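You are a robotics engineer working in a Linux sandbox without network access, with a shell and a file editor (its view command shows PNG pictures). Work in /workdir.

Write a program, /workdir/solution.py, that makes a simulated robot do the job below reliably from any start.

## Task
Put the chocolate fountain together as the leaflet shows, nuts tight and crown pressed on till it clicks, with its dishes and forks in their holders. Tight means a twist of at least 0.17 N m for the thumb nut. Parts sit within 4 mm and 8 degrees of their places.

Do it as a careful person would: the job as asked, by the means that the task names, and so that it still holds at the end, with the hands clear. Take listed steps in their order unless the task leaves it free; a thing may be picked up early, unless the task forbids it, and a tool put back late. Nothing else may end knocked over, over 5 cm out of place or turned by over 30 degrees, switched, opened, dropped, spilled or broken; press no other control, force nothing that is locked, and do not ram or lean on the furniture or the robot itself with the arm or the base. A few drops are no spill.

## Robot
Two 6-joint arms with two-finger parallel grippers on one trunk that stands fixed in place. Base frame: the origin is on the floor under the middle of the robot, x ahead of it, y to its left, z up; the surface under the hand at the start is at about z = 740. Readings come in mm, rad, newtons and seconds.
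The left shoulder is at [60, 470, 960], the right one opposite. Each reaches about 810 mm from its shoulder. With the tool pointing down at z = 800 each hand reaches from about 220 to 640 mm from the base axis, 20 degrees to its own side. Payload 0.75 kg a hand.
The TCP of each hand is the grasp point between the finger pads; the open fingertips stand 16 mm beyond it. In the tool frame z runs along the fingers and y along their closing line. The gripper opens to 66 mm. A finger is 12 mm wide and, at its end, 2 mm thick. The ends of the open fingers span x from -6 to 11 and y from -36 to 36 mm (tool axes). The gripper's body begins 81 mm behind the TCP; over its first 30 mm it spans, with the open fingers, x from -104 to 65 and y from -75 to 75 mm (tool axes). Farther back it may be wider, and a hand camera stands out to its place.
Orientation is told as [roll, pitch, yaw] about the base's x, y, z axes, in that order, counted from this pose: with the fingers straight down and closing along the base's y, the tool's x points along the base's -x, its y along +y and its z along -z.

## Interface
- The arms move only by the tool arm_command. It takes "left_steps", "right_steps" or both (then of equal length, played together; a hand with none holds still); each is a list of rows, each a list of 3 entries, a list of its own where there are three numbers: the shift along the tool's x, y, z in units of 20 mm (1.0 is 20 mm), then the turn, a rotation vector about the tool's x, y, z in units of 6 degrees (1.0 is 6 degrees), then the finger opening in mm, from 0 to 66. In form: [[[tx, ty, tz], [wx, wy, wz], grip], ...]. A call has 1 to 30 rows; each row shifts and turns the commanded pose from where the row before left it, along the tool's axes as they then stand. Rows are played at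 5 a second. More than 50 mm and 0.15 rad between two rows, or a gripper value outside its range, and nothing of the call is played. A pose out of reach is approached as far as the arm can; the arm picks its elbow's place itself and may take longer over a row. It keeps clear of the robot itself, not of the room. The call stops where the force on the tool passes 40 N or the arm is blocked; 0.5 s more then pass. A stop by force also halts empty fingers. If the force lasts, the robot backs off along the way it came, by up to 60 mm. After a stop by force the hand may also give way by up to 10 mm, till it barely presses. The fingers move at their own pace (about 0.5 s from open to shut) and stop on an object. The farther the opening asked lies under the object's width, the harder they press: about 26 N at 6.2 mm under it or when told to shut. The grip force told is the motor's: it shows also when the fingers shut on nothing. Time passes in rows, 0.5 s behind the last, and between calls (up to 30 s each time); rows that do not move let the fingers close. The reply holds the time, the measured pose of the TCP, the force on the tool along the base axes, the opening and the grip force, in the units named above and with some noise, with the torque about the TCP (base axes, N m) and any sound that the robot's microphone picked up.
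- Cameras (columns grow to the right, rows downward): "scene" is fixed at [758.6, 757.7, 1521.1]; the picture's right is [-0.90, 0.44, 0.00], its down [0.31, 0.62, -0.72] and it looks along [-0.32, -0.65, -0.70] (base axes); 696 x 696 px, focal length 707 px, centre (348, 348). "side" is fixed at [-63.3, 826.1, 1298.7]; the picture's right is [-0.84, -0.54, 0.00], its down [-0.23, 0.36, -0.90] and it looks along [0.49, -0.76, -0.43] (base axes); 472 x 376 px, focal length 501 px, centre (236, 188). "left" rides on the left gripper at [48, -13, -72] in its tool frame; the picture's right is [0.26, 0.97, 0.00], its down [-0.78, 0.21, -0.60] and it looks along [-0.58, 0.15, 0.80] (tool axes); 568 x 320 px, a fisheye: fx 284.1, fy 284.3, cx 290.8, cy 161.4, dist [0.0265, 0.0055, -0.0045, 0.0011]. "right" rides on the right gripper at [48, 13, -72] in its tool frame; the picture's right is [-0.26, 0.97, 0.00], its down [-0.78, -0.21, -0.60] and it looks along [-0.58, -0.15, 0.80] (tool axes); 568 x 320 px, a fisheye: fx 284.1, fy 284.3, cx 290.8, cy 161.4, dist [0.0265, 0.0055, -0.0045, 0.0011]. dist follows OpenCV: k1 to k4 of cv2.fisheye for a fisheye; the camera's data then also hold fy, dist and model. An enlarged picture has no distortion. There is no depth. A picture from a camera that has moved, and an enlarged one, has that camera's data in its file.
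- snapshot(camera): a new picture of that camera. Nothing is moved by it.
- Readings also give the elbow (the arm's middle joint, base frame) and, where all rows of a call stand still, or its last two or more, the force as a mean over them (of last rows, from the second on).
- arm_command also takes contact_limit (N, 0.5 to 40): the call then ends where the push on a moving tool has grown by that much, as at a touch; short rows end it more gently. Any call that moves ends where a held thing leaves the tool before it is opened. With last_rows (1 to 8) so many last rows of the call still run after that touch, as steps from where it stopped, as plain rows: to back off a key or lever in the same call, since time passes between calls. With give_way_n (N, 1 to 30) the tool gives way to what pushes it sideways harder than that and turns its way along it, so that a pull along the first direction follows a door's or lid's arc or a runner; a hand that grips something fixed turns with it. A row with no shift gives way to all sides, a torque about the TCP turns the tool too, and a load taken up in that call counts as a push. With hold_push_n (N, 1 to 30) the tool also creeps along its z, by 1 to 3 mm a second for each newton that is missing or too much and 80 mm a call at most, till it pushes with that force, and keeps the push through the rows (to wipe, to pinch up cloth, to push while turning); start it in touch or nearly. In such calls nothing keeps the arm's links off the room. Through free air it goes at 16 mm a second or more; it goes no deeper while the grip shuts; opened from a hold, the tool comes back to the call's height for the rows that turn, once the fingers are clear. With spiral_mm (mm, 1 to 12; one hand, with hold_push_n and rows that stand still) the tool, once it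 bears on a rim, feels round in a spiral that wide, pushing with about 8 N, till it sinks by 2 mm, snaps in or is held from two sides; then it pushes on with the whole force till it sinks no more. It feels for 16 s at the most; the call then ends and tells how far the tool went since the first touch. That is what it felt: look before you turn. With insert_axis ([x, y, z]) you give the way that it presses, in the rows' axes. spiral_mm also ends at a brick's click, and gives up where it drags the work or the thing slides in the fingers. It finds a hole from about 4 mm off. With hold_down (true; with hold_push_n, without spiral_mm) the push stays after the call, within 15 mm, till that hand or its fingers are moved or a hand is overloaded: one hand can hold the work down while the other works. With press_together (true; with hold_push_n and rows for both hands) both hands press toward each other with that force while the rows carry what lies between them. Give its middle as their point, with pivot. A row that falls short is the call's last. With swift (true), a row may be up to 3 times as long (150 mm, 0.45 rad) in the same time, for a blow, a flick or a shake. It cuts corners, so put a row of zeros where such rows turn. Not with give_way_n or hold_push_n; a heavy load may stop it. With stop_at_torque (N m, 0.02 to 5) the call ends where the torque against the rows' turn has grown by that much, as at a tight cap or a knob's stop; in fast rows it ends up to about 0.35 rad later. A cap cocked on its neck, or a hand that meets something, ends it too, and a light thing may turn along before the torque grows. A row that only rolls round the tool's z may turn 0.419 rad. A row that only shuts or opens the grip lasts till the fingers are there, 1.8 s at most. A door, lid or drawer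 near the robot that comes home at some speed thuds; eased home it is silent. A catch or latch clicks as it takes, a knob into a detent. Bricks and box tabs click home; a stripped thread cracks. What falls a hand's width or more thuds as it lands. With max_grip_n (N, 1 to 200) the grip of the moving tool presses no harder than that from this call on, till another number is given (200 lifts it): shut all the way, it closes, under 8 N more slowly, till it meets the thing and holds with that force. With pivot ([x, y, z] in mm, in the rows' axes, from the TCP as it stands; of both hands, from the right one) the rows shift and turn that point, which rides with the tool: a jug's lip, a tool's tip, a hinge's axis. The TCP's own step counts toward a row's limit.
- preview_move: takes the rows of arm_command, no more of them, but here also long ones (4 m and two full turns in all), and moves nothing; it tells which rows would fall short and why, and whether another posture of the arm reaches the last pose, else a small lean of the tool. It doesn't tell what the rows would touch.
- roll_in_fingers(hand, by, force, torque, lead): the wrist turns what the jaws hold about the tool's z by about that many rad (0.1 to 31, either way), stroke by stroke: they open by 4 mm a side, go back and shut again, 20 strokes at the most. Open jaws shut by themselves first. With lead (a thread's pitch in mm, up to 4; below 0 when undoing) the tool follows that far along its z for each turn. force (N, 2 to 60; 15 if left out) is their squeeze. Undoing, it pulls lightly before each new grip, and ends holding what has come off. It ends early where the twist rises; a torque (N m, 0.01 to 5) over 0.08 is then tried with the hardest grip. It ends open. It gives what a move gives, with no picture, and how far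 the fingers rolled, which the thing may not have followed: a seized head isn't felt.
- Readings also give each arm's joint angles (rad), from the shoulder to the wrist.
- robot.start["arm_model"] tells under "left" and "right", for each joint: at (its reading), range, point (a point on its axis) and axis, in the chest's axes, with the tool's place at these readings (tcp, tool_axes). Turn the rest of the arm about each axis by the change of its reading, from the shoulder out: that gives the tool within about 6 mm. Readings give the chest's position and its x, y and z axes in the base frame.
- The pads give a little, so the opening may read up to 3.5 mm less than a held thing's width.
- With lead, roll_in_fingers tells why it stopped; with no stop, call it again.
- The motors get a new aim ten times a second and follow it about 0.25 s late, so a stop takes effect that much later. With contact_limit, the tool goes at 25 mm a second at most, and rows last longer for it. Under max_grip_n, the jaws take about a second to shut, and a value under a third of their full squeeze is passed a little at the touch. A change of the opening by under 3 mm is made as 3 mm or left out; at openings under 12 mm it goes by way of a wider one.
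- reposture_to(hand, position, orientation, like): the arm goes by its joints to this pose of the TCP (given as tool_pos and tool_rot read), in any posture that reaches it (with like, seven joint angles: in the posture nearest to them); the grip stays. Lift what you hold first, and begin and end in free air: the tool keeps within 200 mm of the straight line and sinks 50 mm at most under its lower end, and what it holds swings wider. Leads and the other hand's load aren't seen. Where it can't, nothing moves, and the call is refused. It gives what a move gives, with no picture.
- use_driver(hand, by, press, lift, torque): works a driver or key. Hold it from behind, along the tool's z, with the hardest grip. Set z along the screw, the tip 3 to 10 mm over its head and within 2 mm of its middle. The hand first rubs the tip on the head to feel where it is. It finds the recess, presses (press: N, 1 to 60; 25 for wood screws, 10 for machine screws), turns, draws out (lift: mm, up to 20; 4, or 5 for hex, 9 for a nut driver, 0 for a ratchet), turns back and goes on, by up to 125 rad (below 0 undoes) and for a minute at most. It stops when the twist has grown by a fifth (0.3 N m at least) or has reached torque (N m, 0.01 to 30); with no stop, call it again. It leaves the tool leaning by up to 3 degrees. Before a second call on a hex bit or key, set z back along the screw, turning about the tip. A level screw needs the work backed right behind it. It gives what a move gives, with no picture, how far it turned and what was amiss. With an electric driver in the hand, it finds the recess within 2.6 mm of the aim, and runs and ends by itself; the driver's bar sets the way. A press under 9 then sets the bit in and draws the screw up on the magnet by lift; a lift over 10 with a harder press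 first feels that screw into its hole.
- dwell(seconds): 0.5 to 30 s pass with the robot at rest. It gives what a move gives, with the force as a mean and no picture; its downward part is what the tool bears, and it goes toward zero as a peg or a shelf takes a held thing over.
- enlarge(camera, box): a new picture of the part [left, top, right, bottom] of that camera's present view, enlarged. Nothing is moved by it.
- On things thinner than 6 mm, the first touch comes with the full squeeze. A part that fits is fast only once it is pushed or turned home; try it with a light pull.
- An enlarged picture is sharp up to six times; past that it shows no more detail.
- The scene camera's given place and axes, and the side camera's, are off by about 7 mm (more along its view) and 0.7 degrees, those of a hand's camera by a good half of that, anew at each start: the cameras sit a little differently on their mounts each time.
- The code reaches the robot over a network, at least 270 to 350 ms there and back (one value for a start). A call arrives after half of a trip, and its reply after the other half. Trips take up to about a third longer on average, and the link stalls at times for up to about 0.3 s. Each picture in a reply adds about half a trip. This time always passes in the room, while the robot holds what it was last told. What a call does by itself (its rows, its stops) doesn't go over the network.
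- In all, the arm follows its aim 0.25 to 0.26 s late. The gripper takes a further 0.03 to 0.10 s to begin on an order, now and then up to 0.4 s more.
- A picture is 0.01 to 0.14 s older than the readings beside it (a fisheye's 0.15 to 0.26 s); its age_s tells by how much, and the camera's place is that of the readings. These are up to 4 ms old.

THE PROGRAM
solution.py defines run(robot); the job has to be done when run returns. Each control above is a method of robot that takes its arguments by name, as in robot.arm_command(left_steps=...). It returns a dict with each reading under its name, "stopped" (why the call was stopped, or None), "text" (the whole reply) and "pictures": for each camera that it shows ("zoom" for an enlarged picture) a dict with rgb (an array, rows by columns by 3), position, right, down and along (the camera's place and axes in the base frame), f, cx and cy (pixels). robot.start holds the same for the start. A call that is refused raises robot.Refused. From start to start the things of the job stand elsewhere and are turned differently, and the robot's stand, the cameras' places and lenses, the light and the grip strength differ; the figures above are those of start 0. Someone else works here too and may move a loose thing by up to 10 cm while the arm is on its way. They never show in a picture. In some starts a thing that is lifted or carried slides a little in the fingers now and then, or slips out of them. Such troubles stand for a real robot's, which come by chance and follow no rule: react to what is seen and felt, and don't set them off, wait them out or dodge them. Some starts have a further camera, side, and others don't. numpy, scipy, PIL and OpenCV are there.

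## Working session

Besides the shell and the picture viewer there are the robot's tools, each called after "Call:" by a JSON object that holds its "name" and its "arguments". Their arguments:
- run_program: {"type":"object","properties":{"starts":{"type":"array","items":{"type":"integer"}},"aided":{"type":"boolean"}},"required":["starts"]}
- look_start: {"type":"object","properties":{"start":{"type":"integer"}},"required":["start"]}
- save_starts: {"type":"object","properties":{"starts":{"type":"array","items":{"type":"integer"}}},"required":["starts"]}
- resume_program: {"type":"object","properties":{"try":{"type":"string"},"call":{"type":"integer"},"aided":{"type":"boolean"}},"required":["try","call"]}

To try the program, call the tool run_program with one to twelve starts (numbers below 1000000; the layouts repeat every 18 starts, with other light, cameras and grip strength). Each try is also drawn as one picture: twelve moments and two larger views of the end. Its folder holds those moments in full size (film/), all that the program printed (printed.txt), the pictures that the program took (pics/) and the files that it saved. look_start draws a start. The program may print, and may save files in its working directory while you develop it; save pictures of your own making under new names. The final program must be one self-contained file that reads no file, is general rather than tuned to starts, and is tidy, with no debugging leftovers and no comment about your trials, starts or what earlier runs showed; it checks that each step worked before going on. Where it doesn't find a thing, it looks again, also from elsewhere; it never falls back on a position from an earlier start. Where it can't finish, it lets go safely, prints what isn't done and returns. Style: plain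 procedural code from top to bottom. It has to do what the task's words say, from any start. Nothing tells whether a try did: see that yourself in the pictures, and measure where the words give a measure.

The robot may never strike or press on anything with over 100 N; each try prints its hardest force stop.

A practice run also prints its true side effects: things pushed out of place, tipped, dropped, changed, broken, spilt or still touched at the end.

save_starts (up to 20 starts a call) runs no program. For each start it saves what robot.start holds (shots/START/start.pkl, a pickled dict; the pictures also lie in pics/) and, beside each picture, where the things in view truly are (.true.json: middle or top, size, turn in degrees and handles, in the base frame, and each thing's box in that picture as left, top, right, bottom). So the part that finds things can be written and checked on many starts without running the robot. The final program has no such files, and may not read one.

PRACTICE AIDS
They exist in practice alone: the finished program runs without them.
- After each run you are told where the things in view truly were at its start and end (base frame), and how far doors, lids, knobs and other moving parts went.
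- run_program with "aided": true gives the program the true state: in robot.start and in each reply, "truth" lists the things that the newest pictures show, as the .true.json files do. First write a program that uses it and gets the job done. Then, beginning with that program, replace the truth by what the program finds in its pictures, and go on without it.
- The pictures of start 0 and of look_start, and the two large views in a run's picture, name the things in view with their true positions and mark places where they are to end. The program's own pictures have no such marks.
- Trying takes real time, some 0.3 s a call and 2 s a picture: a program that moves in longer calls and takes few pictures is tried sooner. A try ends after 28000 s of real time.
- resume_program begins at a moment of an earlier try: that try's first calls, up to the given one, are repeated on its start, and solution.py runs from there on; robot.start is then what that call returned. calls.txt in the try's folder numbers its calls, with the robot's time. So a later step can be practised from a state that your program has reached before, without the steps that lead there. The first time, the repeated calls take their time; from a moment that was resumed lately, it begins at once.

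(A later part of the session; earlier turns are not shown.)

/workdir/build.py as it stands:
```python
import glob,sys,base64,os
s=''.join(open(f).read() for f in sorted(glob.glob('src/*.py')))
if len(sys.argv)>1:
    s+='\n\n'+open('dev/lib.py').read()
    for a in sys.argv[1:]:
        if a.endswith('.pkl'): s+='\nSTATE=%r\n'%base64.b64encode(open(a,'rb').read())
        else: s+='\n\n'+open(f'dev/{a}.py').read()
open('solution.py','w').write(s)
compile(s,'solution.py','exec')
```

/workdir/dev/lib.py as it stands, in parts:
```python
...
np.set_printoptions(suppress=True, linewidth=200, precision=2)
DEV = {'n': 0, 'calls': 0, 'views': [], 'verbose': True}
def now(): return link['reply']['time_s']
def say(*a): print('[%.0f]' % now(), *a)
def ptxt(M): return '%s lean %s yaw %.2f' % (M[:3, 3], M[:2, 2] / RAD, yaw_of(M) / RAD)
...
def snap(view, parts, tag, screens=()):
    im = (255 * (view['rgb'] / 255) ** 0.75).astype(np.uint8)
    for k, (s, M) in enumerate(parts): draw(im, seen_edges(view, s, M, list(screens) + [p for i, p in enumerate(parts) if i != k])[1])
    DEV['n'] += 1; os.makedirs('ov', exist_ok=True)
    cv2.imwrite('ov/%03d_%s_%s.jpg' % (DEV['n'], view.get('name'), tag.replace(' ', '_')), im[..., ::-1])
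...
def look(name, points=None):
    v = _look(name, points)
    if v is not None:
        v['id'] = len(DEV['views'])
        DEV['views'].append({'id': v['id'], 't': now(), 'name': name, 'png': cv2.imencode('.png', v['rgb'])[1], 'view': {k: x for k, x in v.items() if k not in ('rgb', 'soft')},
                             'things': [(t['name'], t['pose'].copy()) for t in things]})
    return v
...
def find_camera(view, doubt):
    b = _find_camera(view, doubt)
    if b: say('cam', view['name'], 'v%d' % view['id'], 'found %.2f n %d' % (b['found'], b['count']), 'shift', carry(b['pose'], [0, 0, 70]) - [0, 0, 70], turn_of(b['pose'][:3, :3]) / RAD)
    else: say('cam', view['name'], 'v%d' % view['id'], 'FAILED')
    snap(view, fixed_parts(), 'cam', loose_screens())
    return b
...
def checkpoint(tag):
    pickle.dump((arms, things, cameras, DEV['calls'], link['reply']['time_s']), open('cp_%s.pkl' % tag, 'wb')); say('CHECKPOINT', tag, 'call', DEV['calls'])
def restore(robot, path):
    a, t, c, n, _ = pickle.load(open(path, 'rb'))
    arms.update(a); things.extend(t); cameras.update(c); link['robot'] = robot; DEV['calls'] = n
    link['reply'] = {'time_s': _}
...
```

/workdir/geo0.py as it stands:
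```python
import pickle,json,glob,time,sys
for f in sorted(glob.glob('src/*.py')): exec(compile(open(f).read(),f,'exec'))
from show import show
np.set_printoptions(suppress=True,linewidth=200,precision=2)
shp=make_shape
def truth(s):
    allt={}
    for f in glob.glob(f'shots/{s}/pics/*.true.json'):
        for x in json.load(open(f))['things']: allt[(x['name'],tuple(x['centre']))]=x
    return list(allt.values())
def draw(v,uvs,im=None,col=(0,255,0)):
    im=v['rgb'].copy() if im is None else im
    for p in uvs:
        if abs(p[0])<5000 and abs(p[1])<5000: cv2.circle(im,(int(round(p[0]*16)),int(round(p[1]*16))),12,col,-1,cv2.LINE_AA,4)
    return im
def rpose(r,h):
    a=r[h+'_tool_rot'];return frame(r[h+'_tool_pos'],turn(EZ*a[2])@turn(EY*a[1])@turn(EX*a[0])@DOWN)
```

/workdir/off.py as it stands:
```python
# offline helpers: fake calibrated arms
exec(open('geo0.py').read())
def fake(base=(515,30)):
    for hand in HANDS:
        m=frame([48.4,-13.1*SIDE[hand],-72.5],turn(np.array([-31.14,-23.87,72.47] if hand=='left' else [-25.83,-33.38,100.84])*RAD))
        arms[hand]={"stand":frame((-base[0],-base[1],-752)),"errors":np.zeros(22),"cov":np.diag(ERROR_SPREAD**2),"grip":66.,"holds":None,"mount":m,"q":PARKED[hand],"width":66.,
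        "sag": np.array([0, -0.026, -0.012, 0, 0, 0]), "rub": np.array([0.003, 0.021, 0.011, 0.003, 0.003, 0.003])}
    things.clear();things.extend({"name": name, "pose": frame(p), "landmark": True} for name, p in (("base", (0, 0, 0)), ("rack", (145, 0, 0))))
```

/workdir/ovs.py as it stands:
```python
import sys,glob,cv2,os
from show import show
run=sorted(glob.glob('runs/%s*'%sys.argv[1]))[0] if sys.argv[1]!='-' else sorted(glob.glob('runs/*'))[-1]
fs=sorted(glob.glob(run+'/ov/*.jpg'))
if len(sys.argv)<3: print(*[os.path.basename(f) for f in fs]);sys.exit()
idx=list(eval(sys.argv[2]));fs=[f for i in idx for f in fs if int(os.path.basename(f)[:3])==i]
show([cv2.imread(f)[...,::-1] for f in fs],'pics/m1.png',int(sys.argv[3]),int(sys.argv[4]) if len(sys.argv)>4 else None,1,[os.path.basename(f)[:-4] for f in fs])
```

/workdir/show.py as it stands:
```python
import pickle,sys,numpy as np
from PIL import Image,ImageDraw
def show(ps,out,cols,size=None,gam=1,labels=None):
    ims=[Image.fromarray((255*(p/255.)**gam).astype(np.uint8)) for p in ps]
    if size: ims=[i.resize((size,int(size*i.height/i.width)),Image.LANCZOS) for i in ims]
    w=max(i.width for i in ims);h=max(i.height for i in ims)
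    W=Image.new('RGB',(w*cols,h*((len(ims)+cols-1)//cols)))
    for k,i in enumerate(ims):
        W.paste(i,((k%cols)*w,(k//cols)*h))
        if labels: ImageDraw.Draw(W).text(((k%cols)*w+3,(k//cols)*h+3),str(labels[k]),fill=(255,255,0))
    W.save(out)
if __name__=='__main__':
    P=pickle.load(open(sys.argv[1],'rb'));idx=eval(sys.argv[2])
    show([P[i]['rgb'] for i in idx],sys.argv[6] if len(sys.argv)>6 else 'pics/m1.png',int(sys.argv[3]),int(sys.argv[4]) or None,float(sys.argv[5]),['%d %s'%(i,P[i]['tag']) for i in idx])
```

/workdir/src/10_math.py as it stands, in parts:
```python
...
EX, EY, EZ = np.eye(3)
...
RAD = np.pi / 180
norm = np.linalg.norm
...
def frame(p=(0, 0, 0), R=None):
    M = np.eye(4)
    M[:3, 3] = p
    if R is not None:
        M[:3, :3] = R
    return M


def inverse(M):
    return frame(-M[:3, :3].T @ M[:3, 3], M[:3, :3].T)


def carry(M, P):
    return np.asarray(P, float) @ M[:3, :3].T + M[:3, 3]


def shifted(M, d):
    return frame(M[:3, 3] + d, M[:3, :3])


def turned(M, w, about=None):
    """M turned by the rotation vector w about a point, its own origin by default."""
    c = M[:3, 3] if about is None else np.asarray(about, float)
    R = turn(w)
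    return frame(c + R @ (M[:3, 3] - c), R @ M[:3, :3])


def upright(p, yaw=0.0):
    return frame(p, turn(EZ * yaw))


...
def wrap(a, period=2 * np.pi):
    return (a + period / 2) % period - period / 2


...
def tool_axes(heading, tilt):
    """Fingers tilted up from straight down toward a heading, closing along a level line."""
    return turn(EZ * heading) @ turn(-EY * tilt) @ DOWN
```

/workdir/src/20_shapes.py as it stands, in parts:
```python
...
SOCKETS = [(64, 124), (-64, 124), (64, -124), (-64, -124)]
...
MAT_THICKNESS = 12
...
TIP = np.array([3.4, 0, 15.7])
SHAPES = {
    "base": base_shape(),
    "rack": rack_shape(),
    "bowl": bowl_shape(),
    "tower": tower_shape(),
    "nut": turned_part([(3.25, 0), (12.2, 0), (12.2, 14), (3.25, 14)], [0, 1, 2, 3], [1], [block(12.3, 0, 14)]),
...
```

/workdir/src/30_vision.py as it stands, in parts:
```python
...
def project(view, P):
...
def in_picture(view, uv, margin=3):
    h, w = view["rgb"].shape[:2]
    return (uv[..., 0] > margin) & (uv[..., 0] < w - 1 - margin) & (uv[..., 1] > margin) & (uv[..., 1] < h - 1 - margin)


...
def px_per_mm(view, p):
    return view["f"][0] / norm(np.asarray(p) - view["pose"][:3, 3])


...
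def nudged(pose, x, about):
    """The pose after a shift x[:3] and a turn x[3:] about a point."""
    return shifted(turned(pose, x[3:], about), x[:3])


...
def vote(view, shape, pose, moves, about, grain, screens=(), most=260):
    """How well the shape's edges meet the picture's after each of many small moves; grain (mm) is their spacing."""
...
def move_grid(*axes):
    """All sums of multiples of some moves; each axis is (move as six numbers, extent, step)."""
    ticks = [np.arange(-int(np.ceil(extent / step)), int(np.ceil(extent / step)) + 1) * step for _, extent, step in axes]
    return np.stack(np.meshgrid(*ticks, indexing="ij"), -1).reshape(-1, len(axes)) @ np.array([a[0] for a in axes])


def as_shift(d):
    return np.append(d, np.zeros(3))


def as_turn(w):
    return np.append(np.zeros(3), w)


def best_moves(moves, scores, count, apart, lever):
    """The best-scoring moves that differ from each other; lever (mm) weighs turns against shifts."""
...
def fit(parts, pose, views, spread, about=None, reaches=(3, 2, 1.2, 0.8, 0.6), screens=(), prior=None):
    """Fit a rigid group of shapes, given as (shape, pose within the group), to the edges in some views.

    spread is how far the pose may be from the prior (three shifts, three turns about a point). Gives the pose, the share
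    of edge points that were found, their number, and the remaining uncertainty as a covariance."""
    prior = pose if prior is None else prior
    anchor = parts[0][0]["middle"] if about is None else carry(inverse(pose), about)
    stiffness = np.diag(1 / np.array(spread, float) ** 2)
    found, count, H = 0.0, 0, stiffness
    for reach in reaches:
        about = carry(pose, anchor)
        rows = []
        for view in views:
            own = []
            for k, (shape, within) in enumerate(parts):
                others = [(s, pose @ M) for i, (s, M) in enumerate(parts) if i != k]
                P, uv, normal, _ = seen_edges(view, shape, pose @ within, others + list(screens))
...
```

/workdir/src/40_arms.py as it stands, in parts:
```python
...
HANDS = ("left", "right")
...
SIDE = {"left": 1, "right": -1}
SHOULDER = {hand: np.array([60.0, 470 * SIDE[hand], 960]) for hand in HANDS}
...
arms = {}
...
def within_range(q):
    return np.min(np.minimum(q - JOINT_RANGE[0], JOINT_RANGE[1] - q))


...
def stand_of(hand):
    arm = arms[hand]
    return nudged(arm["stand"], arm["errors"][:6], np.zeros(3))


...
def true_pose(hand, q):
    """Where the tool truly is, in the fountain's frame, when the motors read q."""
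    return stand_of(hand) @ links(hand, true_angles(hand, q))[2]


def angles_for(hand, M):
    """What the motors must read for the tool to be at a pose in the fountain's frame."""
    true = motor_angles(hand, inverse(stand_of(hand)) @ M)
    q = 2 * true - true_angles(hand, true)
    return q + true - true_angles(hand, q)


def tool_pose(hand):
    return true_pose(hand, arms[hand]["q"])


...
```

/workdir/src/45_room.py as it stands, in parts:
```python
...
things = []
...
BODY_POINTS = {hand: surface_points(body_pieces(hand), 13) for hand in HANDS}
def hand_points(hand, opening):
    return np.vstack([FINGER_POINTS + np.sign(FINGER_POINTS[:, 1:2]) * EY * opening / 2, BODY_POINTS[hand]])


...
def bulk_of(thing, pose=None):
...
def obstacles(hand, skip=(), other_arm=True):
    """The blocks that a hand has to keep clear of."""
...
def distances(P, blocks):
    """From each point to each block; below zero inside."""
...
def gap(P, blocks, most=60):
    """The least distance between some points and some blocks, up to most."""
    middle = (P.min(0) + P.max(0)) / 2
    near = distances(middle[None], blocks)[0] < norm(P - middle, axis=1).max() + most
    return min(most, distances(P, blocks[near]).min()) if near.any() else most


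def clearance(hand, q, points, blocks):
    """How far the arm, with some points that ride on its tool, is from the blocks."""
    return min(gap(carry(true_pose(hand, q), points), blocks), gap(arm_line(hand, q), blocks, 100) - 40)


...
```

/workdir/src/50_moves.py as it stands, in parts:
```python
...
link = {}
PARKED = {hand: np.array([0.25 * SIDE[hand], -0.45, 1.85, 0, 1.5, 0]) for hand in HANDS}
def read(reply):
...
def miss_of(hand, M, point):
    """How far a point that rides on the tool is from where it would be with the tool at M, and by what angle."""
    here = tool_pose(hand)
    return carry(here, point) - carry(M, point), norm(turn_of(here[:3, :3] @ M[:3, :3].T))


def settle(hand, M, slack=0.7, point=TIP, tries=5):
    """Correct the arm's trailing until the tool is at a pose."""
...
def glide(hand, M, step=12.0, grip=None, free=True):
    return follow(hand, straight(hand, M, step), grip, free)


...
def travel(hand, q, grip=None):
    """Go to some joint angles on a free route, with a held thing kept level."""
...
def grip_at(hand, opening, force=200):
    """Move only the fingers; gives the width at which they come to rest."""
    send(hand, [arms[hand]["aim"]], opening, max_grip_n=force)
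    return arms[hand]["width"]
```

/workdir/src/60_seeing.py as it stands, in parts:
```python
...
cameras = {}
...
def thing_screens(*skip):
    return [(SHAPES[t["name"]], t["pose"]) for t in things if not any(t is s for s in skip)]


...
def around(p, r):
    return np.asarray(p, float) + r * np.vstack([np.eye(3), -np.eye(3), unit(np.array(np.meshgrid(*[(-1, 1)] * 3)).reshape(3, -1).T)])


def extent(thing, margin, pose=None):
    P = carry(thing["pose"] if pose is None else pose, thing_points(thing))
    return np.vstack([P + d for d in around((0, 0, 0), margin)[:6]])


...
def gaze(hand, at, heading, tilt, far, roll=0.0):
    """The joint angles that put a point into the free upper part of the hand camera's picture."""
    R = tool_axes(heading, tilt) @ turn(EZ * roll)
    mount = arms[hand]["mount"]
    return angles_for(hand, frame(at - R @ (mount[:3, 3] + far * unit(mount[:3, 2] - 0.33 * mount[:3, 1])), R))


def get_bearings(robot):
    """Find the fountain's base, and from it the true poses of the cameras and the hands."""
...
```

View /workdir/pics/m1.png

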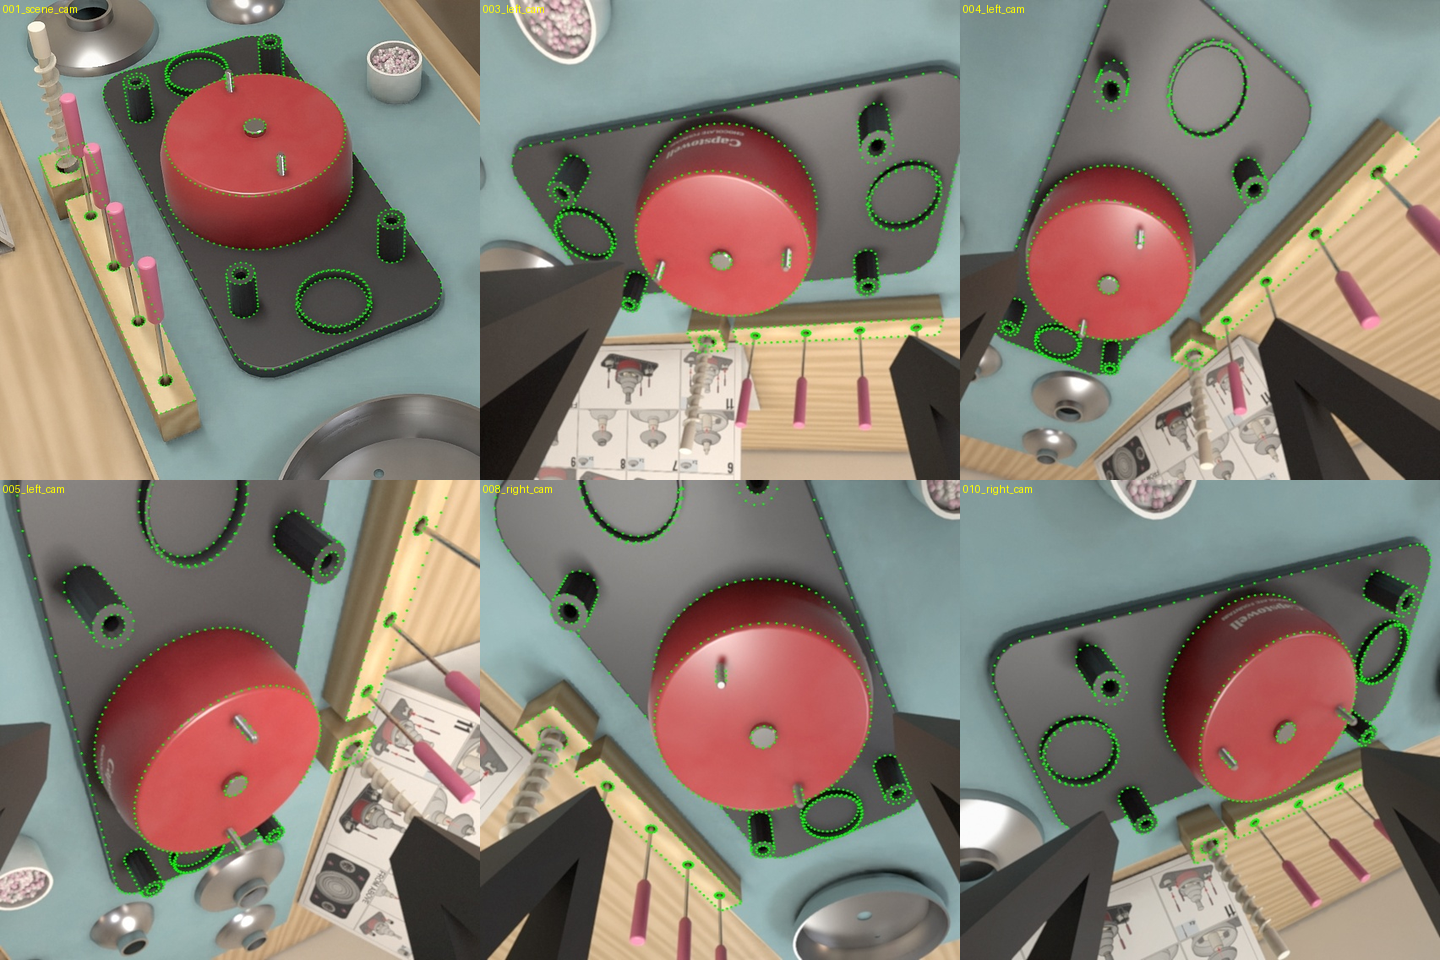

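```bash
cd /workdir
cat > src/70_grasps.py <<'EOF'


# ---------------------------------------------------------------- choosing a grasp

PAD, CORNER = np.array([3.4, 0, 8.0]), np.array([8.04, 0, 15.7])
YAWS = np.arange(24) * 15 * RAD
STAND_OFF = 70


def pinch(tilt, low, aside=0.0):
    """The tool's pose in a thing's frame: the pads on its axis, or aside of it, and the fingertips down to a height."""
    R = tool_axes(0, tilt * RAD)
    return frame(np.append(EY[:2] * aside - (R @ PAD)[:2], low - (R @ CORNER)[2]), R)


def kind(width, opening, grasps, twofold=False):
    return {"width": width, "opening": opening, "grasps": grasps, "twofold": twofold}


KINDS = {
    "bowl": kind(2.7, 26, [pinch(tilt, 22.5, side * 93.7) for tilt in (0, 15, 30) for side in (1, -1)], True),
    "tower": kind(26.9, 60, [pinch(tilt, 143) for tilt in (35, 45, 55, 25)], True),
    "nut": kind(24.4, 44, [pinch(tilt, 3) for tilt in (30, 40, 20)]),
    "auger": kind(13, 40, [pinch(tilt, 174) for tilt in (70, 65, 75, 60)]),
    "large tier": kind(45, 66, [pinch(tilt, 23.5) for tilt in (55, 58, 52)]),
    "medium tier": kind(39, 62, [pinch(tilt, 23.5) for tilt in (50, 55, 45)]),
    "small tier": kind(34, 58, [pinch(tilt, 23.5) for tilt in (50, 55, 45)]),
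    "crown": kind(35, 62, [pinch(tilt, 15) for tilt in (50, 55, 45)]),
    "dish": kind(51, 66, [pinch(tilt, 15) for tilt in (0, 15, 30)]),
    "fork": kind(11.7, 36, [pinch(tilt, 130) for tilt in (45, 55, 35, 65)]),
}


def backed(M, by):
    return M @ frame((0, 0, -by))


def awkwardness(hand, poses, opening, blocks, body_blocks):
    """A cost of passing through some tool poses; infinite where a joint or the room runs out."""
    angles = [angles_for(hand, M) for M in poses]
    margin = min(within_range(q) for q in angles)
    if margin < 0:
        return np.inf
    points = hand_points(hand, opening)
    room = min(min(clearance(hand, q, points, blocks), gap(carry(M, BODY_POINTS[hand]), body_blocks)) for q, M in zip(angles, poses))
    if room < 1.5:
        return np.inf
    return 3 * np.exp(-margin / 0.15) + 4 * np.exp(-room / 8) + 0.25 * abs(angles[0][3]) + 0.15 * abs(angles[0][5])


def costs_round(hand, thing, pose, grasp, rise):
    """The cost of a grasp for each turn about a thing's axis, with the way in along the fingers and the way up."""
    own = bulk_of(thing, pose)
    blocks = obstacles(hand, [thing], other_arm=False)
    blocks = blocks[blocks[:, 7] > (pose @ grasp @ frame(CORNER))[2, 3] - 1e3]
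    costs = []
    for yaw in YAWS:
        M = pose @ upright((0, 0, 0), yaw) @ grasp
        poses = [M, backed(M, STAND_OFF / 2), backed(M, STAND_OFF), shifted(M, EZ * rise / 2), shifted(M, EZ * rise)]
        costs.append(awkwardness(hand, poses, KINDS[thing["name"]]["opening"], blocks, own))
    return np.array(costs)


def plan_carry(hand, thing, goal, rise, descent):
    """The easiest way for a hand to take a thing to a goal: its cost, the grasp and the goal turned to suit."""
    spec, best = KINDS[thing["name"]], (np.inf, None, None)
    for rank, grasp in enumerate(spec["grasps"]):
        take = costs_round(hand, thing, thing["pose"], grasp, rise) + 0.12 * rank
        if take.min() >= best[0]:
            continue
        costs = take[:, None] + costs_round(hand, thing, goal, grasp, descent)
        if spec["twofold"]:
            costs[np.abs(wrap(YAWS[:, None] - YAWS, np.pi)) > 0.01] = np.inf
        i, j = np.unravel_index(costs.argmin(), costs.shape)
        if costs[i, j] < best[0]:
            best = (costs[i, j], upright((0, 0, 0), YAWS[i]) @ grasp, goal @ upright((0, 0, 0), YAWS[j] - YAWS[i]))
    return best
EOF
cat >> off.py <<'EOF'
NAMES = {'fountain bowl': 'bowl', 'fountain tower': 'tower', 'fountain auger': 'auger', 'large fountain tier': 'large tier', 'medium fountain tier': 'medium tier',
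         'small fountain tier': 'small tier', 'sprinkle dish': 'dish', 'dipping fork': 'fork', 'thumb nut': 'nut', 'fountain crown': 'crown'}
def layout(s):
    T=truth(s);B=np.array([x['centre'] for x in T if x['name']=='fountain base'][0],float);B[2]=752;fake(B[:2])
    for x in T:
        if x['name'] in NAMES:
            p=np.array(x['centre'])-B;p[2]=0 if p[0]>-214 else -12
            things.append({'name':NAMES[x['name']],'pose':upright(p,(x['yaw']+90)*RAD)})
def named(n): return [t for t in things if t['name']==n]
EOF
cat > t4.py <<'EOF'
exec(open('off.py').read())
for s in eval(sys.argv[1]):
    layout(s)
    st=[('bowl',(0,0,70),40,35),('tower',(0,0,73),40,40),('nut',(0,56,78),40,40),('nut',(0,-56,78),40,40),('auger',(0,0,75),55,180),('large tier',(0,0,115),40,160),('medium tier',(0,0,151),40,125),('small tier',(0,0,187),40,90),('crown',(0,0,230),40,45),('dish',(0,152,12),40,40),('dish',(0,-152,12),40,40)]+[('fork',(*p,12),45,55) for p in SOCKETS]
    for n,g,rise,des in st:
        c=[t for t in named(n) if not t.get('done')];t=sorted(c,key=lambda t:-t['pose'][1,3])[0];o='%d %-11s %s'%(s,n,t['pose'][:2,3])
        t0=time.time()
        for h in HANDS:
            cost,gr,goal=plan_carry(h,t,frame(g),rise,des)
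            if gr is None:o+=' | %s -'%h[0];continue
            hd=lambda M:np.arctan2(-M[0,1],M[1,1])/RAD
            o+=' | %s %.2f tilt %.0f head %.0f->%.0f q %s'%(h[0],cost,np.arccos(-gr[2,2])/RAD,hd(t['pose']@gr),hd(goal@gr),angles_for(h,goal@gr))
        print(o,'%.1fs'%(time.time()-t0));t['pose']=frame(g);t['done']=1
EOF
python3 t4.py "[0,5,9]"
```

```text
0 bowl        [ 34. 354.] | l 1.13 tilt 0 head 29->30 q [-0.72  0.78  1.03  0.    1.33 -1.24] | r - 1.6s
0 tower       [-196.  355.] | l 1.12 tilt 35 head -59->-45 q [-0.76  0.6   1.06 -0.02  0.87  0.03] | r - 1.1s
0 nut         [-207.  215.] | l 7.13 tilt 30 head 48->-90 q [-0.56  0.79  1.14 -0.53  0.99  1.26] | r - 1.0s
0 nut         [-223.  165.] | l - | r - 0.6s
0 auger       [145. -60.] | l - | r 4.40 tilt 75 head 60->75 q [ 0.65  0.63  1.29  1.6   0.63 -1.81] 0.7s
0 large tier  [  66. -269.] | l - | r 3.12 tilt 55 head -18->75 q [ 0.69  0.78  1.17  1.03  0.59 -1.33] 0.8s
0 medium tier [  87. -424.] | l - | r 2.80 tilt 50 head -35->30 q [ 0.92  0.7   1.14 -0.6   0.55  0.79] 0.6s
0 small tier  [ -90. -257.] | l - | r 2.37 tilt 50 head 113->60 q [ 0.77  0.65  1.11  0.4   0.57 -0.53] 0.9s
0 crown       [-146.  211.] | l 2.38 tilt 45 head 53->-45 q [-0.76  0.48  1.23 -0.03  0.64  0.04] | r - 1.1s
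0 dish        [-165.  -70.] | l 3.02 tilt 15 head -60->-45 q [-0.54  0.69  1.45 -0.09  0.74  0.3 ] | r - 2.8s
0 dish        [-209. -265.] | l - | r 3.13 tilt 15 head 154->45 q [ 0.64  0.8   1.25  0.05  0.83 -0.17] 1.6s
0 fork        [143. 178.] | l 0.98 tilt 35 head -30->-60 q [-0.44  0.62  1.26 -0.48  0.79  0.87] | r - 1.5s
0 fork        [145. 120.] | l 2.00 tilt 45 head -60->-105 q [-0.39  0.51  1.55 -0.88  1.15  1.85] | r - 1.4s
0 fork        [143.  58.] | l - | r - 0.7s
0 fork        [144.  -2.] | l - | r - 0.5s
5 bowl        [101. 323.] | l 1.20 tilt 0 head 31->30 q [-0.85  0.78  1.04  0.    1.33 -1.37] | r - 1.6s
5 tower       [-137.  331.] | l 0.87 tilt 35 head 53->-45 q [-0.9   0.61  1.04  0.09  0.89 -0.15] | r - 1.2s
5 nut         [-173.  219.] | l 7.00 tilt 30 head -142->-90 q [-0.69  0.75  1.22 -0.52  0.89  1.16] | r - 1.3s
5 nut         [-134.  106.] | l - | r 7.15 tilt 30 head 36->90 q [ 0.63  0.67  1.37  0.56  0.86 -1.27] 1.8s
5 auger       [145. -60.] | l 7.28 tilt 75 head -60->-15 q [-1.12  0.56  1.41  1.58  0.82 -1.88] | r 3.30 tilt 70 head 60->15 q [ 1.07  0.44  1.55 -1.51  0.75  1.83] 1.4s
5 large tier  [  39. -282.] | l - | r 2.69 tilt 55 head 80->90 q [ 0.61  0.65  1.41  1.17  0.82 -1.71] 1.3s
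5 medium tier [-144. -430.] | l - | r 3.71 tilt 45 head -89->15 q [ 1.    0.55  1.36 -0.77  0.75  1.18] 0.7s
5 small tier  [-138. -271.] | l - | r 2.80 tilt 45 head 120->15 q [ 1.    0.51  1.3  -0.7   0.83  1.09] 0.8s
5 crown       [-199.   30.] | l 3.75 tilt 45 head 34->-45 q [-0.91  0.5   1.21  0.14  0.66 -0.2 ] | r 3.07 tilt 50 head 94->15 q [ 1.02  0.46  1.31 -0.79  0.83  1.14] 1.3s
5 dish        [-211.  101.] | l 2.83 tilt 0 head -62->90 q [-0.69  0.8   1.23  0.    1.11 -2.26] | r - 2.7s
5 dish        [-165. -160.] | l - | r 2.76 tilt 0 head 45->-90 q [0.63 0.72 1.39 0.   1.04 2.2 ] 2.0s
5 fork        [143. 178.] | l 1.04 tilt 35 head -45->-75 q [-0.52  0.62  1.28 -0.56  0.87  1.07] | r - 1.7s
5 fork        [145. 120.] | l 1.54 tilt 45 head -75->-105 q [-0.54  0.45  1.66 -0.93  1.01  1.8 ] | r - 1.5s
5 fork        [143.  58.] | l - | r - 0.8s
5 fork        [144.  -2.] | l 6.08 tilt 65 head -75->-30 q [-1.24  0.89  1.05  1.33  0.66 -1.62] | r 3.19 tilt 45 head 60->105 q [ 0.46  0.39  1.75  0.93  1.05 -1.88] 1.3s
9 bowl        [ 96. 372.] | l 1.72 tilt 15 head -6->15 q [-0.82  0.87  0.89  0.24  1.27 -1.14] | r - 1.6s
9 tower       [-137.  266.] | l 1.08 tilt 45 head 18->-45 q [-0.83  0.64  1.06  0.05  0.66 -0.08] | r - 1.0s
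9 nut         [-171.  378.] | l 7.51 tilt 30 head -97->-90 q [-0.63  0.91  0.91 -0.48  1.05  1.13] | r - 1.0s
9 nut         [-228.  140.] | l - | r - 0.8s
9 auger       [145. -60.] | l - | r 3.23 tilt 70 head 60->15 q [ 0.98  0.52  1.42 -1.47  0.67  1.73] 0.7s
9 large tier  [  57. -287.] | l - | r 2.99 tilt 55 head 70->75 q [ 0.61  0.68  1.36  1.16  0.61 -1.53] 1.1s
9 medium tier [  20. -470.] | l - | r 2.46 tilt 50 head -61->15 q [ 0.93  0.63  1.26 -0.85  0.69  1.2 ] 1.0s
9 small tier  [-175. -269.] | l - | r 2.72 tilt 45 head -52->60 q [ 0.7   0.56  1.23  0.41  0.64 -0.58] 0.8s
9 crown       [-195.   19.] | l 2.35 tilt 50 head -108->-60 q [-0.75  0.6   1.08 -0.38  0.65  0.5 ] | r 3.01 tilt 45 head -18->45 q [ 0.78  0.51  1.19  0.01  0.66 -0.01] 1.2s
9 dish        [-182.  -56.] | l 3.46 tilt 15 head -58->-45 q [-0.62  0.78  1.29 -0.06  0.82  0.19] | r - 1.8s
9 dish        [ -70. -334.] | l - | r 2.95 tilt 0 head 15->-90 q [0.57 0.86 1.12 0.   1.17 2.15] 1.4s
9 fork        [143. 178.] | l 1.23 tilt 35 head -30->-30 q [-0.63  0.66  1.19  0.1   0.68 -0.17] | r - 0.9s
9 fork        [145. 123.] | l 2.30 tilt 55 head -60->-105 q [-0.44  0.6   1.49 -1.08  1.15  1.93] | r - 0.9s
9 fork        [143.  58.] | l - | r - 0.6s
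9 fork        [143.  -2.] | l - | r - 0.5s
```

```bash
cd /workdir && python3 - <<'EOF'
s=open('src/30_vision.py').read()
s=s.replace("""    stiffness = np.diag(1 / np.array(spread, float) ** 2)
""","""    stiffness = np.linalg.inv(spread) if np.ndim(spread) == 2 else np.diag(1 / np.array(spread, float) ** 2)
""")
s=s.replace("spread is how far the pose may be from the prior (three shifts, three turns about a point).","spread is how far the pose may be from the prior (three shifts and three turns about a point, or their covariance).\n   ")
open('src/30_vision.py','w').write(s)
EOF
cat > src/80_handling.py <<'EOF'


# ---------------------------------------------------------------- taking hold

def seek(view, thing, pose, axes, spread, grain=2.0, about=None):
    """Search for a thing near a pose, along some moves given with their extents, and fit it."""
    shape, screens = SHAPES[thing["name"]], thing_screens(thing)
    about = carry(pose, shape["middle"]) if about is None else about
    moves = move_grid(*[(move, far, grain / (1 if move[:3].any() else shape["size"])) for move, far in axes])
    scores = vote(view, shape, pose, moves, about, grain, screens)
    fits = [fit([(shape, np.eye(4))], start, [view], spread, about=carry(start @ inverse(pose), about), screens=screens, prior=start,
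                reaches=(1.5 * grain, grain, 1.2, 0.8, 0.5))
            for start in [nudged(pose, move, about) for move in best_moves(moves, scores, 3, 1.9 * grain, shape["size"])] or [pose]]
    return max(fits, key=lambda f: f["found"])


def look_closely(hand, thing):
    """Find a standing thing anew with a hand's camera."""
    view = look(hand, extent(thing, 12))
    twofold = KINDS[thing["name"]]["twofold"]
    axes = [(as_shift(EX), 12), (as_shift(EY), 12)] + [(as_turn(EZ), 8 * RAD)] * twofold
    best = seek(view, thing, thing["pose"], axes, [4, 4, 1.5, 0.6 * RAD, 0.6 * RAD, 4 * RAD * twofold + 1e-4])
    thing["pose"] = best["pose"]
    return view, best


def grip_spread(tool, slide, pivot):
    """How a held thing may sit between the pads: it slides and pivots in their plane, and hardly moves otherwise."""
    axes = np.kron(np.eye(2), tool[:3, :3])
    return axes @ np.diag(np.array([slide, 0.6, slide, 2 * RAD, pivot, 2 * RAD]) ** 2) @ axes.T


def find_in_hand(hand):
    thing, tool = arms[hand]["holds"], tool_pose(hand)
    view = look(hand, extent(thing, 6))
    axes = [(as_shift(tool[:3, 0]), 4), (as_shift(tool[:3, 2]), 4), (as_turn(tool[:3, 1]), 10 * RAD)]
    best = seek(view, thing, thing["pose"], axes, grip_spread(tool, 2, 4 * RAD), about=carry(tool, PAD))
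    thing["pose"], thing["in hand"] = best["pose"], inverse(tool) @ best["pose"]
    return view, best


def take(hand, thing, grasp):
    spec = KINDS[thing["name"]]
    M = thing["pose"] @ grasp
    glide(hand, backed(M, 14), grip=spec["opening"])
    settle(hand, backed(M, 14), 1.0)
    glide(hand, M, 5)
    settle(hand, M, 1.0, tries=2)
    width = grip_at(hand, 0)
    thing["in hand"] = inverse(tool_pose(hand)) @ thing["pose"]
    arms[hand]["holds"] = thing
    return width
EOF
cat >> dev/lib.py <<'EOF'
def rep(tag, thing, vb):
    view, b = vb
    say(tag, view['name'], 'v%d' % view['id'], 'found %.2f n %d' % (b['found'], b['count']), ptxt(b['pose']), 'sd', np.sqrt(np.diag(b['cov']))[:3], np.sqrt(np.diag(b['cov']))[3:] / RAD)
    snap(view, [(SHAPES[thing['name']], b['pose'])], tag, thing_screens(thing))
def force(h): return np.array(link['reply'][h + '_ft_force'])
EOF
cat > dev/d4.py <<'EOF'
def main(robot):
    restore(robot,'/workdir/runs/010_start0/cp_cal.pkl')
    t=named('bowl')[0];h='left'
    cost,grasp,goal=plan_carry(h,t,frame((0,0,70)),40,35)
    travel(h,angles_for(h,backed(t['pose']@grasp,STAND_OFF)),26)
    rep('close',t,look_closely(h,t))
    checkpoint('bowl0')
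    say('width',take(h,t,grasp),'miss',miss_of(h,t['pose']@grasp,TIP),link['reply']['left_grip_force'],force(h))
    rep('gripped',t,find_in_hand(h))
    glide(h,shifted(tool_pose(h),EZ*50),8,free=False);say(tool_pose(h)[:3,3],arms[h]['width'],force(h))
    rep('lifted',t,find_in_hand(h))
    v=look('scene',extent(t,30));rep('ext',t,(v,fit([(SHAPES['bowl'],np.eye(4))],t['pose'],[v],[3,3,3,.1,.1,.1])))
    travel(h,angles_for(h,shifted(goal,EZ*45)@inverse(t['in hand'])))
    rep('over',t,find_in_hand(h))
    v=look('scene',extent(t,30));rep('ext',t,(v,fit([(SHAPES['bowl'],np.eye(4))],t['pose'],[v],[3,3,3,.1,.1,.1])))
    checkpoint('bowl1')
EOF
python3 build.py d4
```

```text
(no output)
```

Call:
{"name": "resume_program", "arguments": {"try": "runs/010_start0", "call": 27}}

```text
start 0: the program ran to its end; ended at 108 s after 17 calls; force stops 0; side effects: none; picture: runs/011_start0/film.png
truly, at the start (base frame, mm): fountain bowl middle [549.0, 384.0, 770.0], turned 89.0 degrees; fountain tower middle [319.0, 385.0, 837.0], turned -104.0 degrees; fountain auger middle [660.0, -30.0, 845.0], turned -90.0 degrees; large fountain tier middle [581.0, -239.0, 769.0], turned -93.0 degrees; medium fountain tier middle [602.0, -394.0, 769.0], turned -155.0 degrees; small fountain tier middle [425.0, -227.0, 769.0], turned 113.0 degrees; sprinkle dish middle [350.0, -40.0, 770.0], turned -90.0 degrees; sprinkle dish middle [306.0, -235.0, 770.0], turned 94.0 degrees; dipping fork middle [658.0, 208.0, 831.0], turned -90.0 degrees; dipping fork middle [660.0, 150.0, 831.0], turned -90.0 degrees; dipping fork middle [658.0, 88.0, 831.0], turned -90.0 degrees; dipping fork middle [659.0, 28.0, 831.0], turned -90.0 degrees; thumb nut middle [292.0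, 195.0, 753.0], turned 79.0 degrees; thumb nut middle [308.0, 245.0, 759.0], turned -57.0 degrees; fountain crown middle [369.0, 241.0, 775.0], turned -37.0 degrees; fountain base middle [515.0, 30.0, 798.0], turned -90.0 degrees
truly, at the end (base frame, mm): fountain bowl middle [478.0, 360.0, 770.0], turned 84.0 degrees; fountain tower middle [319.0, 385.0, 837.0], turned -104.0 degrees; fountain auger middle [660.0, -30.0, 845.0], turned -90.0 degrees; large fountain tier middle [581.0, -239.0, 769.0], turned -93.0 degrees; medium fountain tier middle [602.0, -394.0, 769.0], turned -155.0 degrees; small fountain tier middle [425.0, -227.0, 769.0], turned 113.0 degrees; sprinkle dish middle [350.0, -40.0, 770.0], turned -90.0 degrees; sprinkle dish middle [306.0, -235.0, 770.0], turned 94.0 degrees; dipping fork middle [659.0, 208.0, 831.0], turned -90.0 degrees; dipping fork middle [660.0, 150.0, 831.0], turned -90.0 degrees; dipping fork middle [659.0, 88.0, 831.0], turned -90.0 degrees; dipping fork middle [659.0, 28.0, 831.0], turned -90.0 degrees; thumb nut middle [292.0, 195.0, 753.0], turned 79.0 degrees; thumb nut middle [308.0, 245.0, 759.0], turned -57.0 degrees; fountain crown middle [369.0, 241.0, 775.0], turned -37.0 degrees; fountain base middle [515.0, 30.0, 798.0], turned -90.0 degrees
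[80] close left v0 found 0.87 n 165 [ 34.54 353.32  -0.34] lean [0.07 0.15] yaw 179.09 sd [0.12 0.21 0.37] [0.27 0.25 0.31]
[80] CHECKPOINT bowl0 call 29
[94] width 0.0 miss (array([ 3.51,  3.76, 12.87]), np.float64(0.021349390043311933)) 20.2 [-7.3  4.4 17.3]
[94] gripped left v1 found 0.17 n 148 [ 32.32 351.22  -3.73] lean [5.6  5.17] yaw 178.87 sd [1.   1.12 1.26] [0.52 0.44 0.64]
[98] [-22.53 422.09 101.02] 0.0 [1.6 0.2 2. ]
[98] lifted left v2 found 0.18 n 154 [ 35.21 345.72  45.39] lean [1.13 2.08] yaw 178.71 sd [0.95 1.07 1.24] [0.45 0.43 0.59]
[98] ext scene v3 found 0.07 n 212 [ 36.25 345.32  45.27] lean [0.58 2.47] yaw 178.14 sd [0.84 1.36 2.46] [0.7  1.39 0.62]
[106] over left v4 found 0.22 n 162 [-0.85  0.48 90.48] lean [ 0.17 -1.8 ] yaw 179.50 sd [0.91 1.04 1.22] [0.4  0.41 0.51]
[106] ext scene v5 found 0.13 n 203 [-1.01  0.61 90.61] lean [ 0.7  -1.64] yaw -177.86 sd [0.63 2.08 1.88] [0.35 0.57 0.76]
[106] CHECKPOINT bowl1 call 44
```

```bash
cd /workdir && python3 ovs.py 011 "[1,2,3,4]" 4 400; cut -c1-200 runs/011_start0/calls.txt | tail -18; ls runs/011_start0
```

```text
27 73.2 s arm_command
28 80.3 s arm_command
29 80.7 s enlarge
30 83.6 s arm_command
31 85.1 s arm_command
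32 86.5 s arm_command
33 88.0 s arm_command
34 90.1 s arm_command
35 91.7 s arm_command
36 93.1 s arm_command
37 94.4 s arm_command
38 94.8 s enlarge
39 98.0 s arm_command
40 98.4 s enlarge
41 99.1 s enlarge
42 106.2 s arm_command
43 106.6 s enlarge
44 107.5 s enlarge
calls.txt
cp_bowl0.pkl
cp_bowl1.pkl
film
film.png
ov
pics
printed.txt
solution.py
views.pkl
```

View /workdir/pics/m1.png

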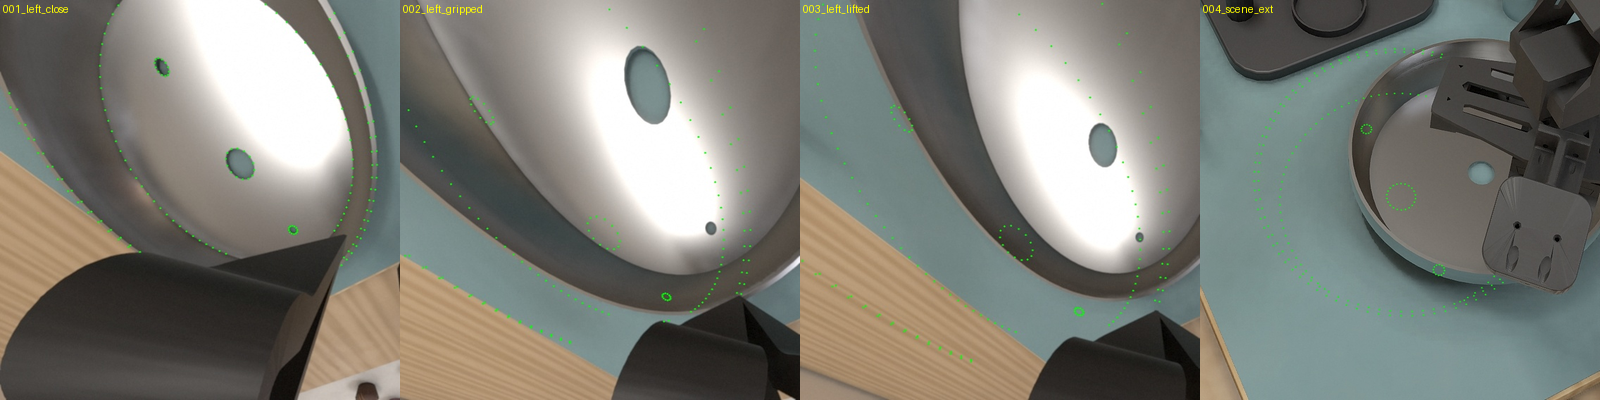

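```bash
cd /workdir && cat > t5.py <<'EOF'
exec(open('off.py').read())
for b in ((515,30),(515,-20),(465,-20)):
  fake(b)
  for hand in HANDS:
    side=SIDE[hand]
    for x,y in ((-150,330),(40,350),(-160,70)):
        at=np.array([x,y*side,0.]);d=at-carry(stand_of(hand),SHOULDER[hand]);hd=np.arctan2(d[1],d[0])
        tilt=np.clip((norm(d[:2])-520)/8,-15,25)
        q=gaze(hand,at,hd,tilt*RAD,370)
        print(hand,x,y,'%.0f %.0f'%(norm(d[:2]),tilt),q,'%.2f'%within_range(q),true_pose(hand,q)[:3,3],carry(true_pose(hand,q),hand_points(hand,66))[:,2].min().round())
EOF
python3 t5.py
```

```text
left -150 330 324 -15 [-0.39  0.09  1.55 -0.01  1.76 -0.04] 0.29 [-145.84  310.35  285.8 ] 270.0
left 40 350 503 -2 [-0.22  0.34  1.19 -0.    1.64 -0.04] 0.41 [-15.64 342.76 280.96] 265.0
left -160 70 473 -6 [-0.93  0.35  1.18 -0.    1.72 -0.04] 0.33 [-195.18   86.73  283.84] 268.0
right -150 330 349 -15 [0.55 0.17 1.45 0.01 1.78 0.04] 0.27 [-149.79 -311.23  285.8 ] 270.0
right 40 350 517 -0 [0.33 0.34 1.21 0.   1.6  0.04] 0.45 [ -25.28 -352.76  278.87] 263.0
right -160 70 521 0 [ 1.01  0.34  1.21 -0.    1.59  0.04] 0.46 [-210.69 -115.08  278.27] 263.0
left -150 330 344 -15 [-0.53  0.16  1.46 -0.01  1.78 -0.04] 0.27 [-148.57  309.97  285.8 ] 270.0
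left 40 350 514 -1 [-0.31  0.34  1.2  -0.    1.61 -0.04] 0.44 [-22.72 350.   279.55] 264.0
left -160 70 513 -1 [-1.    0.34  1.2  -0.    1.61 -0.04] 0.44 [-208.25  109.    279.71] 264.0
right -150 330 328 -15 [0.42 0.1  1.54 0.01 1.76 0.04] 0.29 [-147.29 -311.42  285.8 ] 270.0
right 40 350 505 -2 [0.24 0.34 1.2  0.   1.63 0.04] 0.42 [ -17.94 -345.08  280.45] 265.0
right -160 70 481 -5 [0.95 0.34 1.19 0.   1.69 0.04] 0.36 [-198.07  -92.48  282.98] 267.0
left -150 330 301 -15 [-0.61  0.02  1.65 -0.01  1.74 -0.05] 0.31 [-150.12  309.92  285.8 ] 270.0
left 40 350 467 -7 [-0.34  0.35  1.17 -0.    1.73 -0.04] 0.32 [  5.44 342.98 284.33] 269.0
left -160 70 486 -4 [-1.08  0.35  1.18 -0.    1.68 -0.04] 0.37 [-196.45   98.6   282.73] 267.0
right -150 330 282 -15 [ 0.49 -0.05  1.73  0.01  1.72  0.05] 0.33 [-148.5  -311.29  285.8 ] 270.0
right 40 350 456 -8 [0.26 0.35 1.18 0.01 1.75 0.04] 0.30 [  11.42 -339.72  284.8 ] 269.0
right -160 70 452 -8 [1.03 0.35 1.18 0.01 1.76 0.04] 0.29 [-186.25  -80.65  285.01] 269.0
```

```bash
cd /workdir && cat > src/65_finding.py <<'EOF'


# ---------------------------------------------------------------- finding the loose things

LOOSE = {"bowl": 1, "tower": 1, "large tier": 1, "medium tier": 1, "small tier": 1, "dish": 2, "crown": 1, "nut": 2}
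TWOFOLD = ("bowl", "tower")
MAT_EDGE = -214


def named(name):
    return [t for t in things if t["name"] == name]


def ground(p):
    return np.array([p[0], p[1], 0 if p[0] > MAT_EDGE - 4 else -MAT_THICKNESS])


def seek(view, thing, pose, axes, spread, grain=2.0, about=None, tries=3):
    """Search for a thing near a pose, along some moves given with their extents, and fit it."""
    shape, screens = SHAPES[thing["name"]], thing_screens(thing)
    about = carry(pose, shape["middle"]) if about is None else about
    moves = move_grid(*[(move, far, grain / (1 if move[:3].any() else shape["size"])) for move, far in axes])
    scores = vote(view, shape, pose, moves, about, grain, screens)
    starts = [nudged(pose, move, about) for move in best_moves(moves, scores, tries, 1.9 * grain, shape["size"])] or [pose]
    finest = max(0.5, 1.2 / px_per_mm(view, about))
    fits = [fit([(shape, np.eye(4))], start, [view], spread, about=carry(start @ inverse(pose), about), screens=screens, prior=start,
                reaches=np.geomspace(1.5 * grain, finest, 5)) for start in starts]
    return max(fits, key=lambda f: f["found"])


def standing_spread(name):
    return [4, 4, 1.5, 0.6 * RAD, 0.6 * RAD, 4 * RAD if name in TWOFOLD else 1e-4]


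def best_yaw(view, thing, pose):
    """Turn a bowl or a tower so that its holes and flange meet the picture's edges."""
    shape = SHAPES[thing["name"]]
    marks = dict(shape, rings=shape["rings"][-2:], sides=shape["sides"][:0])
    moves = move_grid((as_shift(EX), 1, 1), (as_shift(EY), 1, 1))
    turns = [turned(pose, EZ * yaw) for yaw in np.arange(0, 180, 2) * RAD]
    return max(turns, key=lambda M: vote(view, marks, M, moves, M[:3, 3], 1.5, thing_screens(thing), 90).max())


def is_free(name, pose):
    """Whether a thing could stand there, on the mat or the table beside it."""
    p = pose[:3, 3]
    radius = SHAPES[name]["bulk"][0, 4]
    blocks = np.vstack([bulk_of(t) for t in things])
    return -255 < p[0] < 174 and abs(p[1]) < 495 and distances(p[None] + EZ * 5, blocks * [1, 1, 1, 1, 1, 0, 1, 1, 1] - [0, 0, 0, 0, 0, 1e4, 0, 0, 0]).min() > radius - 6


def candidates(view, name, centre, radius):
    """The likeliest places of an upright thing within a radius of a point."""
    shape, screens, found = SHAPES[name], thing_screens(), []
    tile = np.clip(0.08 * norm(view["pose"][:3, 3] - centre), 16, 48) // 4 * 4
    moves = move_grid((as_shift(EX), tile, 4), (as_shift(EY), tile, 4))
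    for offset in move_grid((EX, radius - tile, 2 * tile), (EY, radius - tile, 2 * tile)):
        pose = frame((centre + offset) * [1, 1, 0])
        if -245 - tile < pose[0, 3] < 170 + tile and in_picture(view, project(view, carry(pose, shape["middle"])), -20):
            scores = vote(view, shape, pose, moves, pose[:3, 3], 4, screens, 120)
            found += [(scores[k], shifted(pose, moves[k, :3])) for k in scores.argsort()[-4:]]
    kept = []
    for _, pose in sorted(found, key=lambda f: -f[0]):
        if len(kept) < 3 + LOOSE[name] and all(norm(pose[:3, 3] - M[:3, 3]) > 14 for M in kept) and is_free(name, pose):
            kept.append(pose)
    return kept
EOF
python3 - <<'EOF'
s=open('/workdir/src/80_handling.py').read()
a=s.index('def seek(');b=s.index('def look_closely')
open('/workdir/src/80_handling.py','w').write(s[:a]+s[b:])
EOF
sed -i '/^def named/d' dev/lib.py off.py
cat > dev/d5.py <<'EOF'
def main(robot):
    get_bearings(robot)
    for name in cameras:
        if name not in HANDS and cameras[name].get('known'):
            for x,y,r in ((-40,320,215),(-40,-320,215),(-150,0,170)):
                v=look(name,np.array([(x+a*r,y+b*r,z) for a in (-1,1) for b in (-1,1) for z in (0,60)]))
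    for hand in HANDS:
        side=SIDE[hand]
        for x,y in ((-160,70),(-150,330),(40,350)):
            at=np.array([x,y*side,0.]);d=at-carry(stand_of(hand),SHOULDER[hand]);hd=np.arctan2(d[1],d[0])
            travel(hand,gaze(hand,at,hd,np.clip((norm(d[:2])-520)/8,-15,25)*RAD,370))
            look(hand,around(at,170));look(hand)
        travel(hand,PARKED[hand])
EOF
sed -i "s/if b: say('cam'/if b and not DEV['verbose']: pass\n    elif b: say('cam'/; s/'verbose': True/'verbose': False/" dev/lib.py; python3 build.py d5
```

```text
(no output)
```

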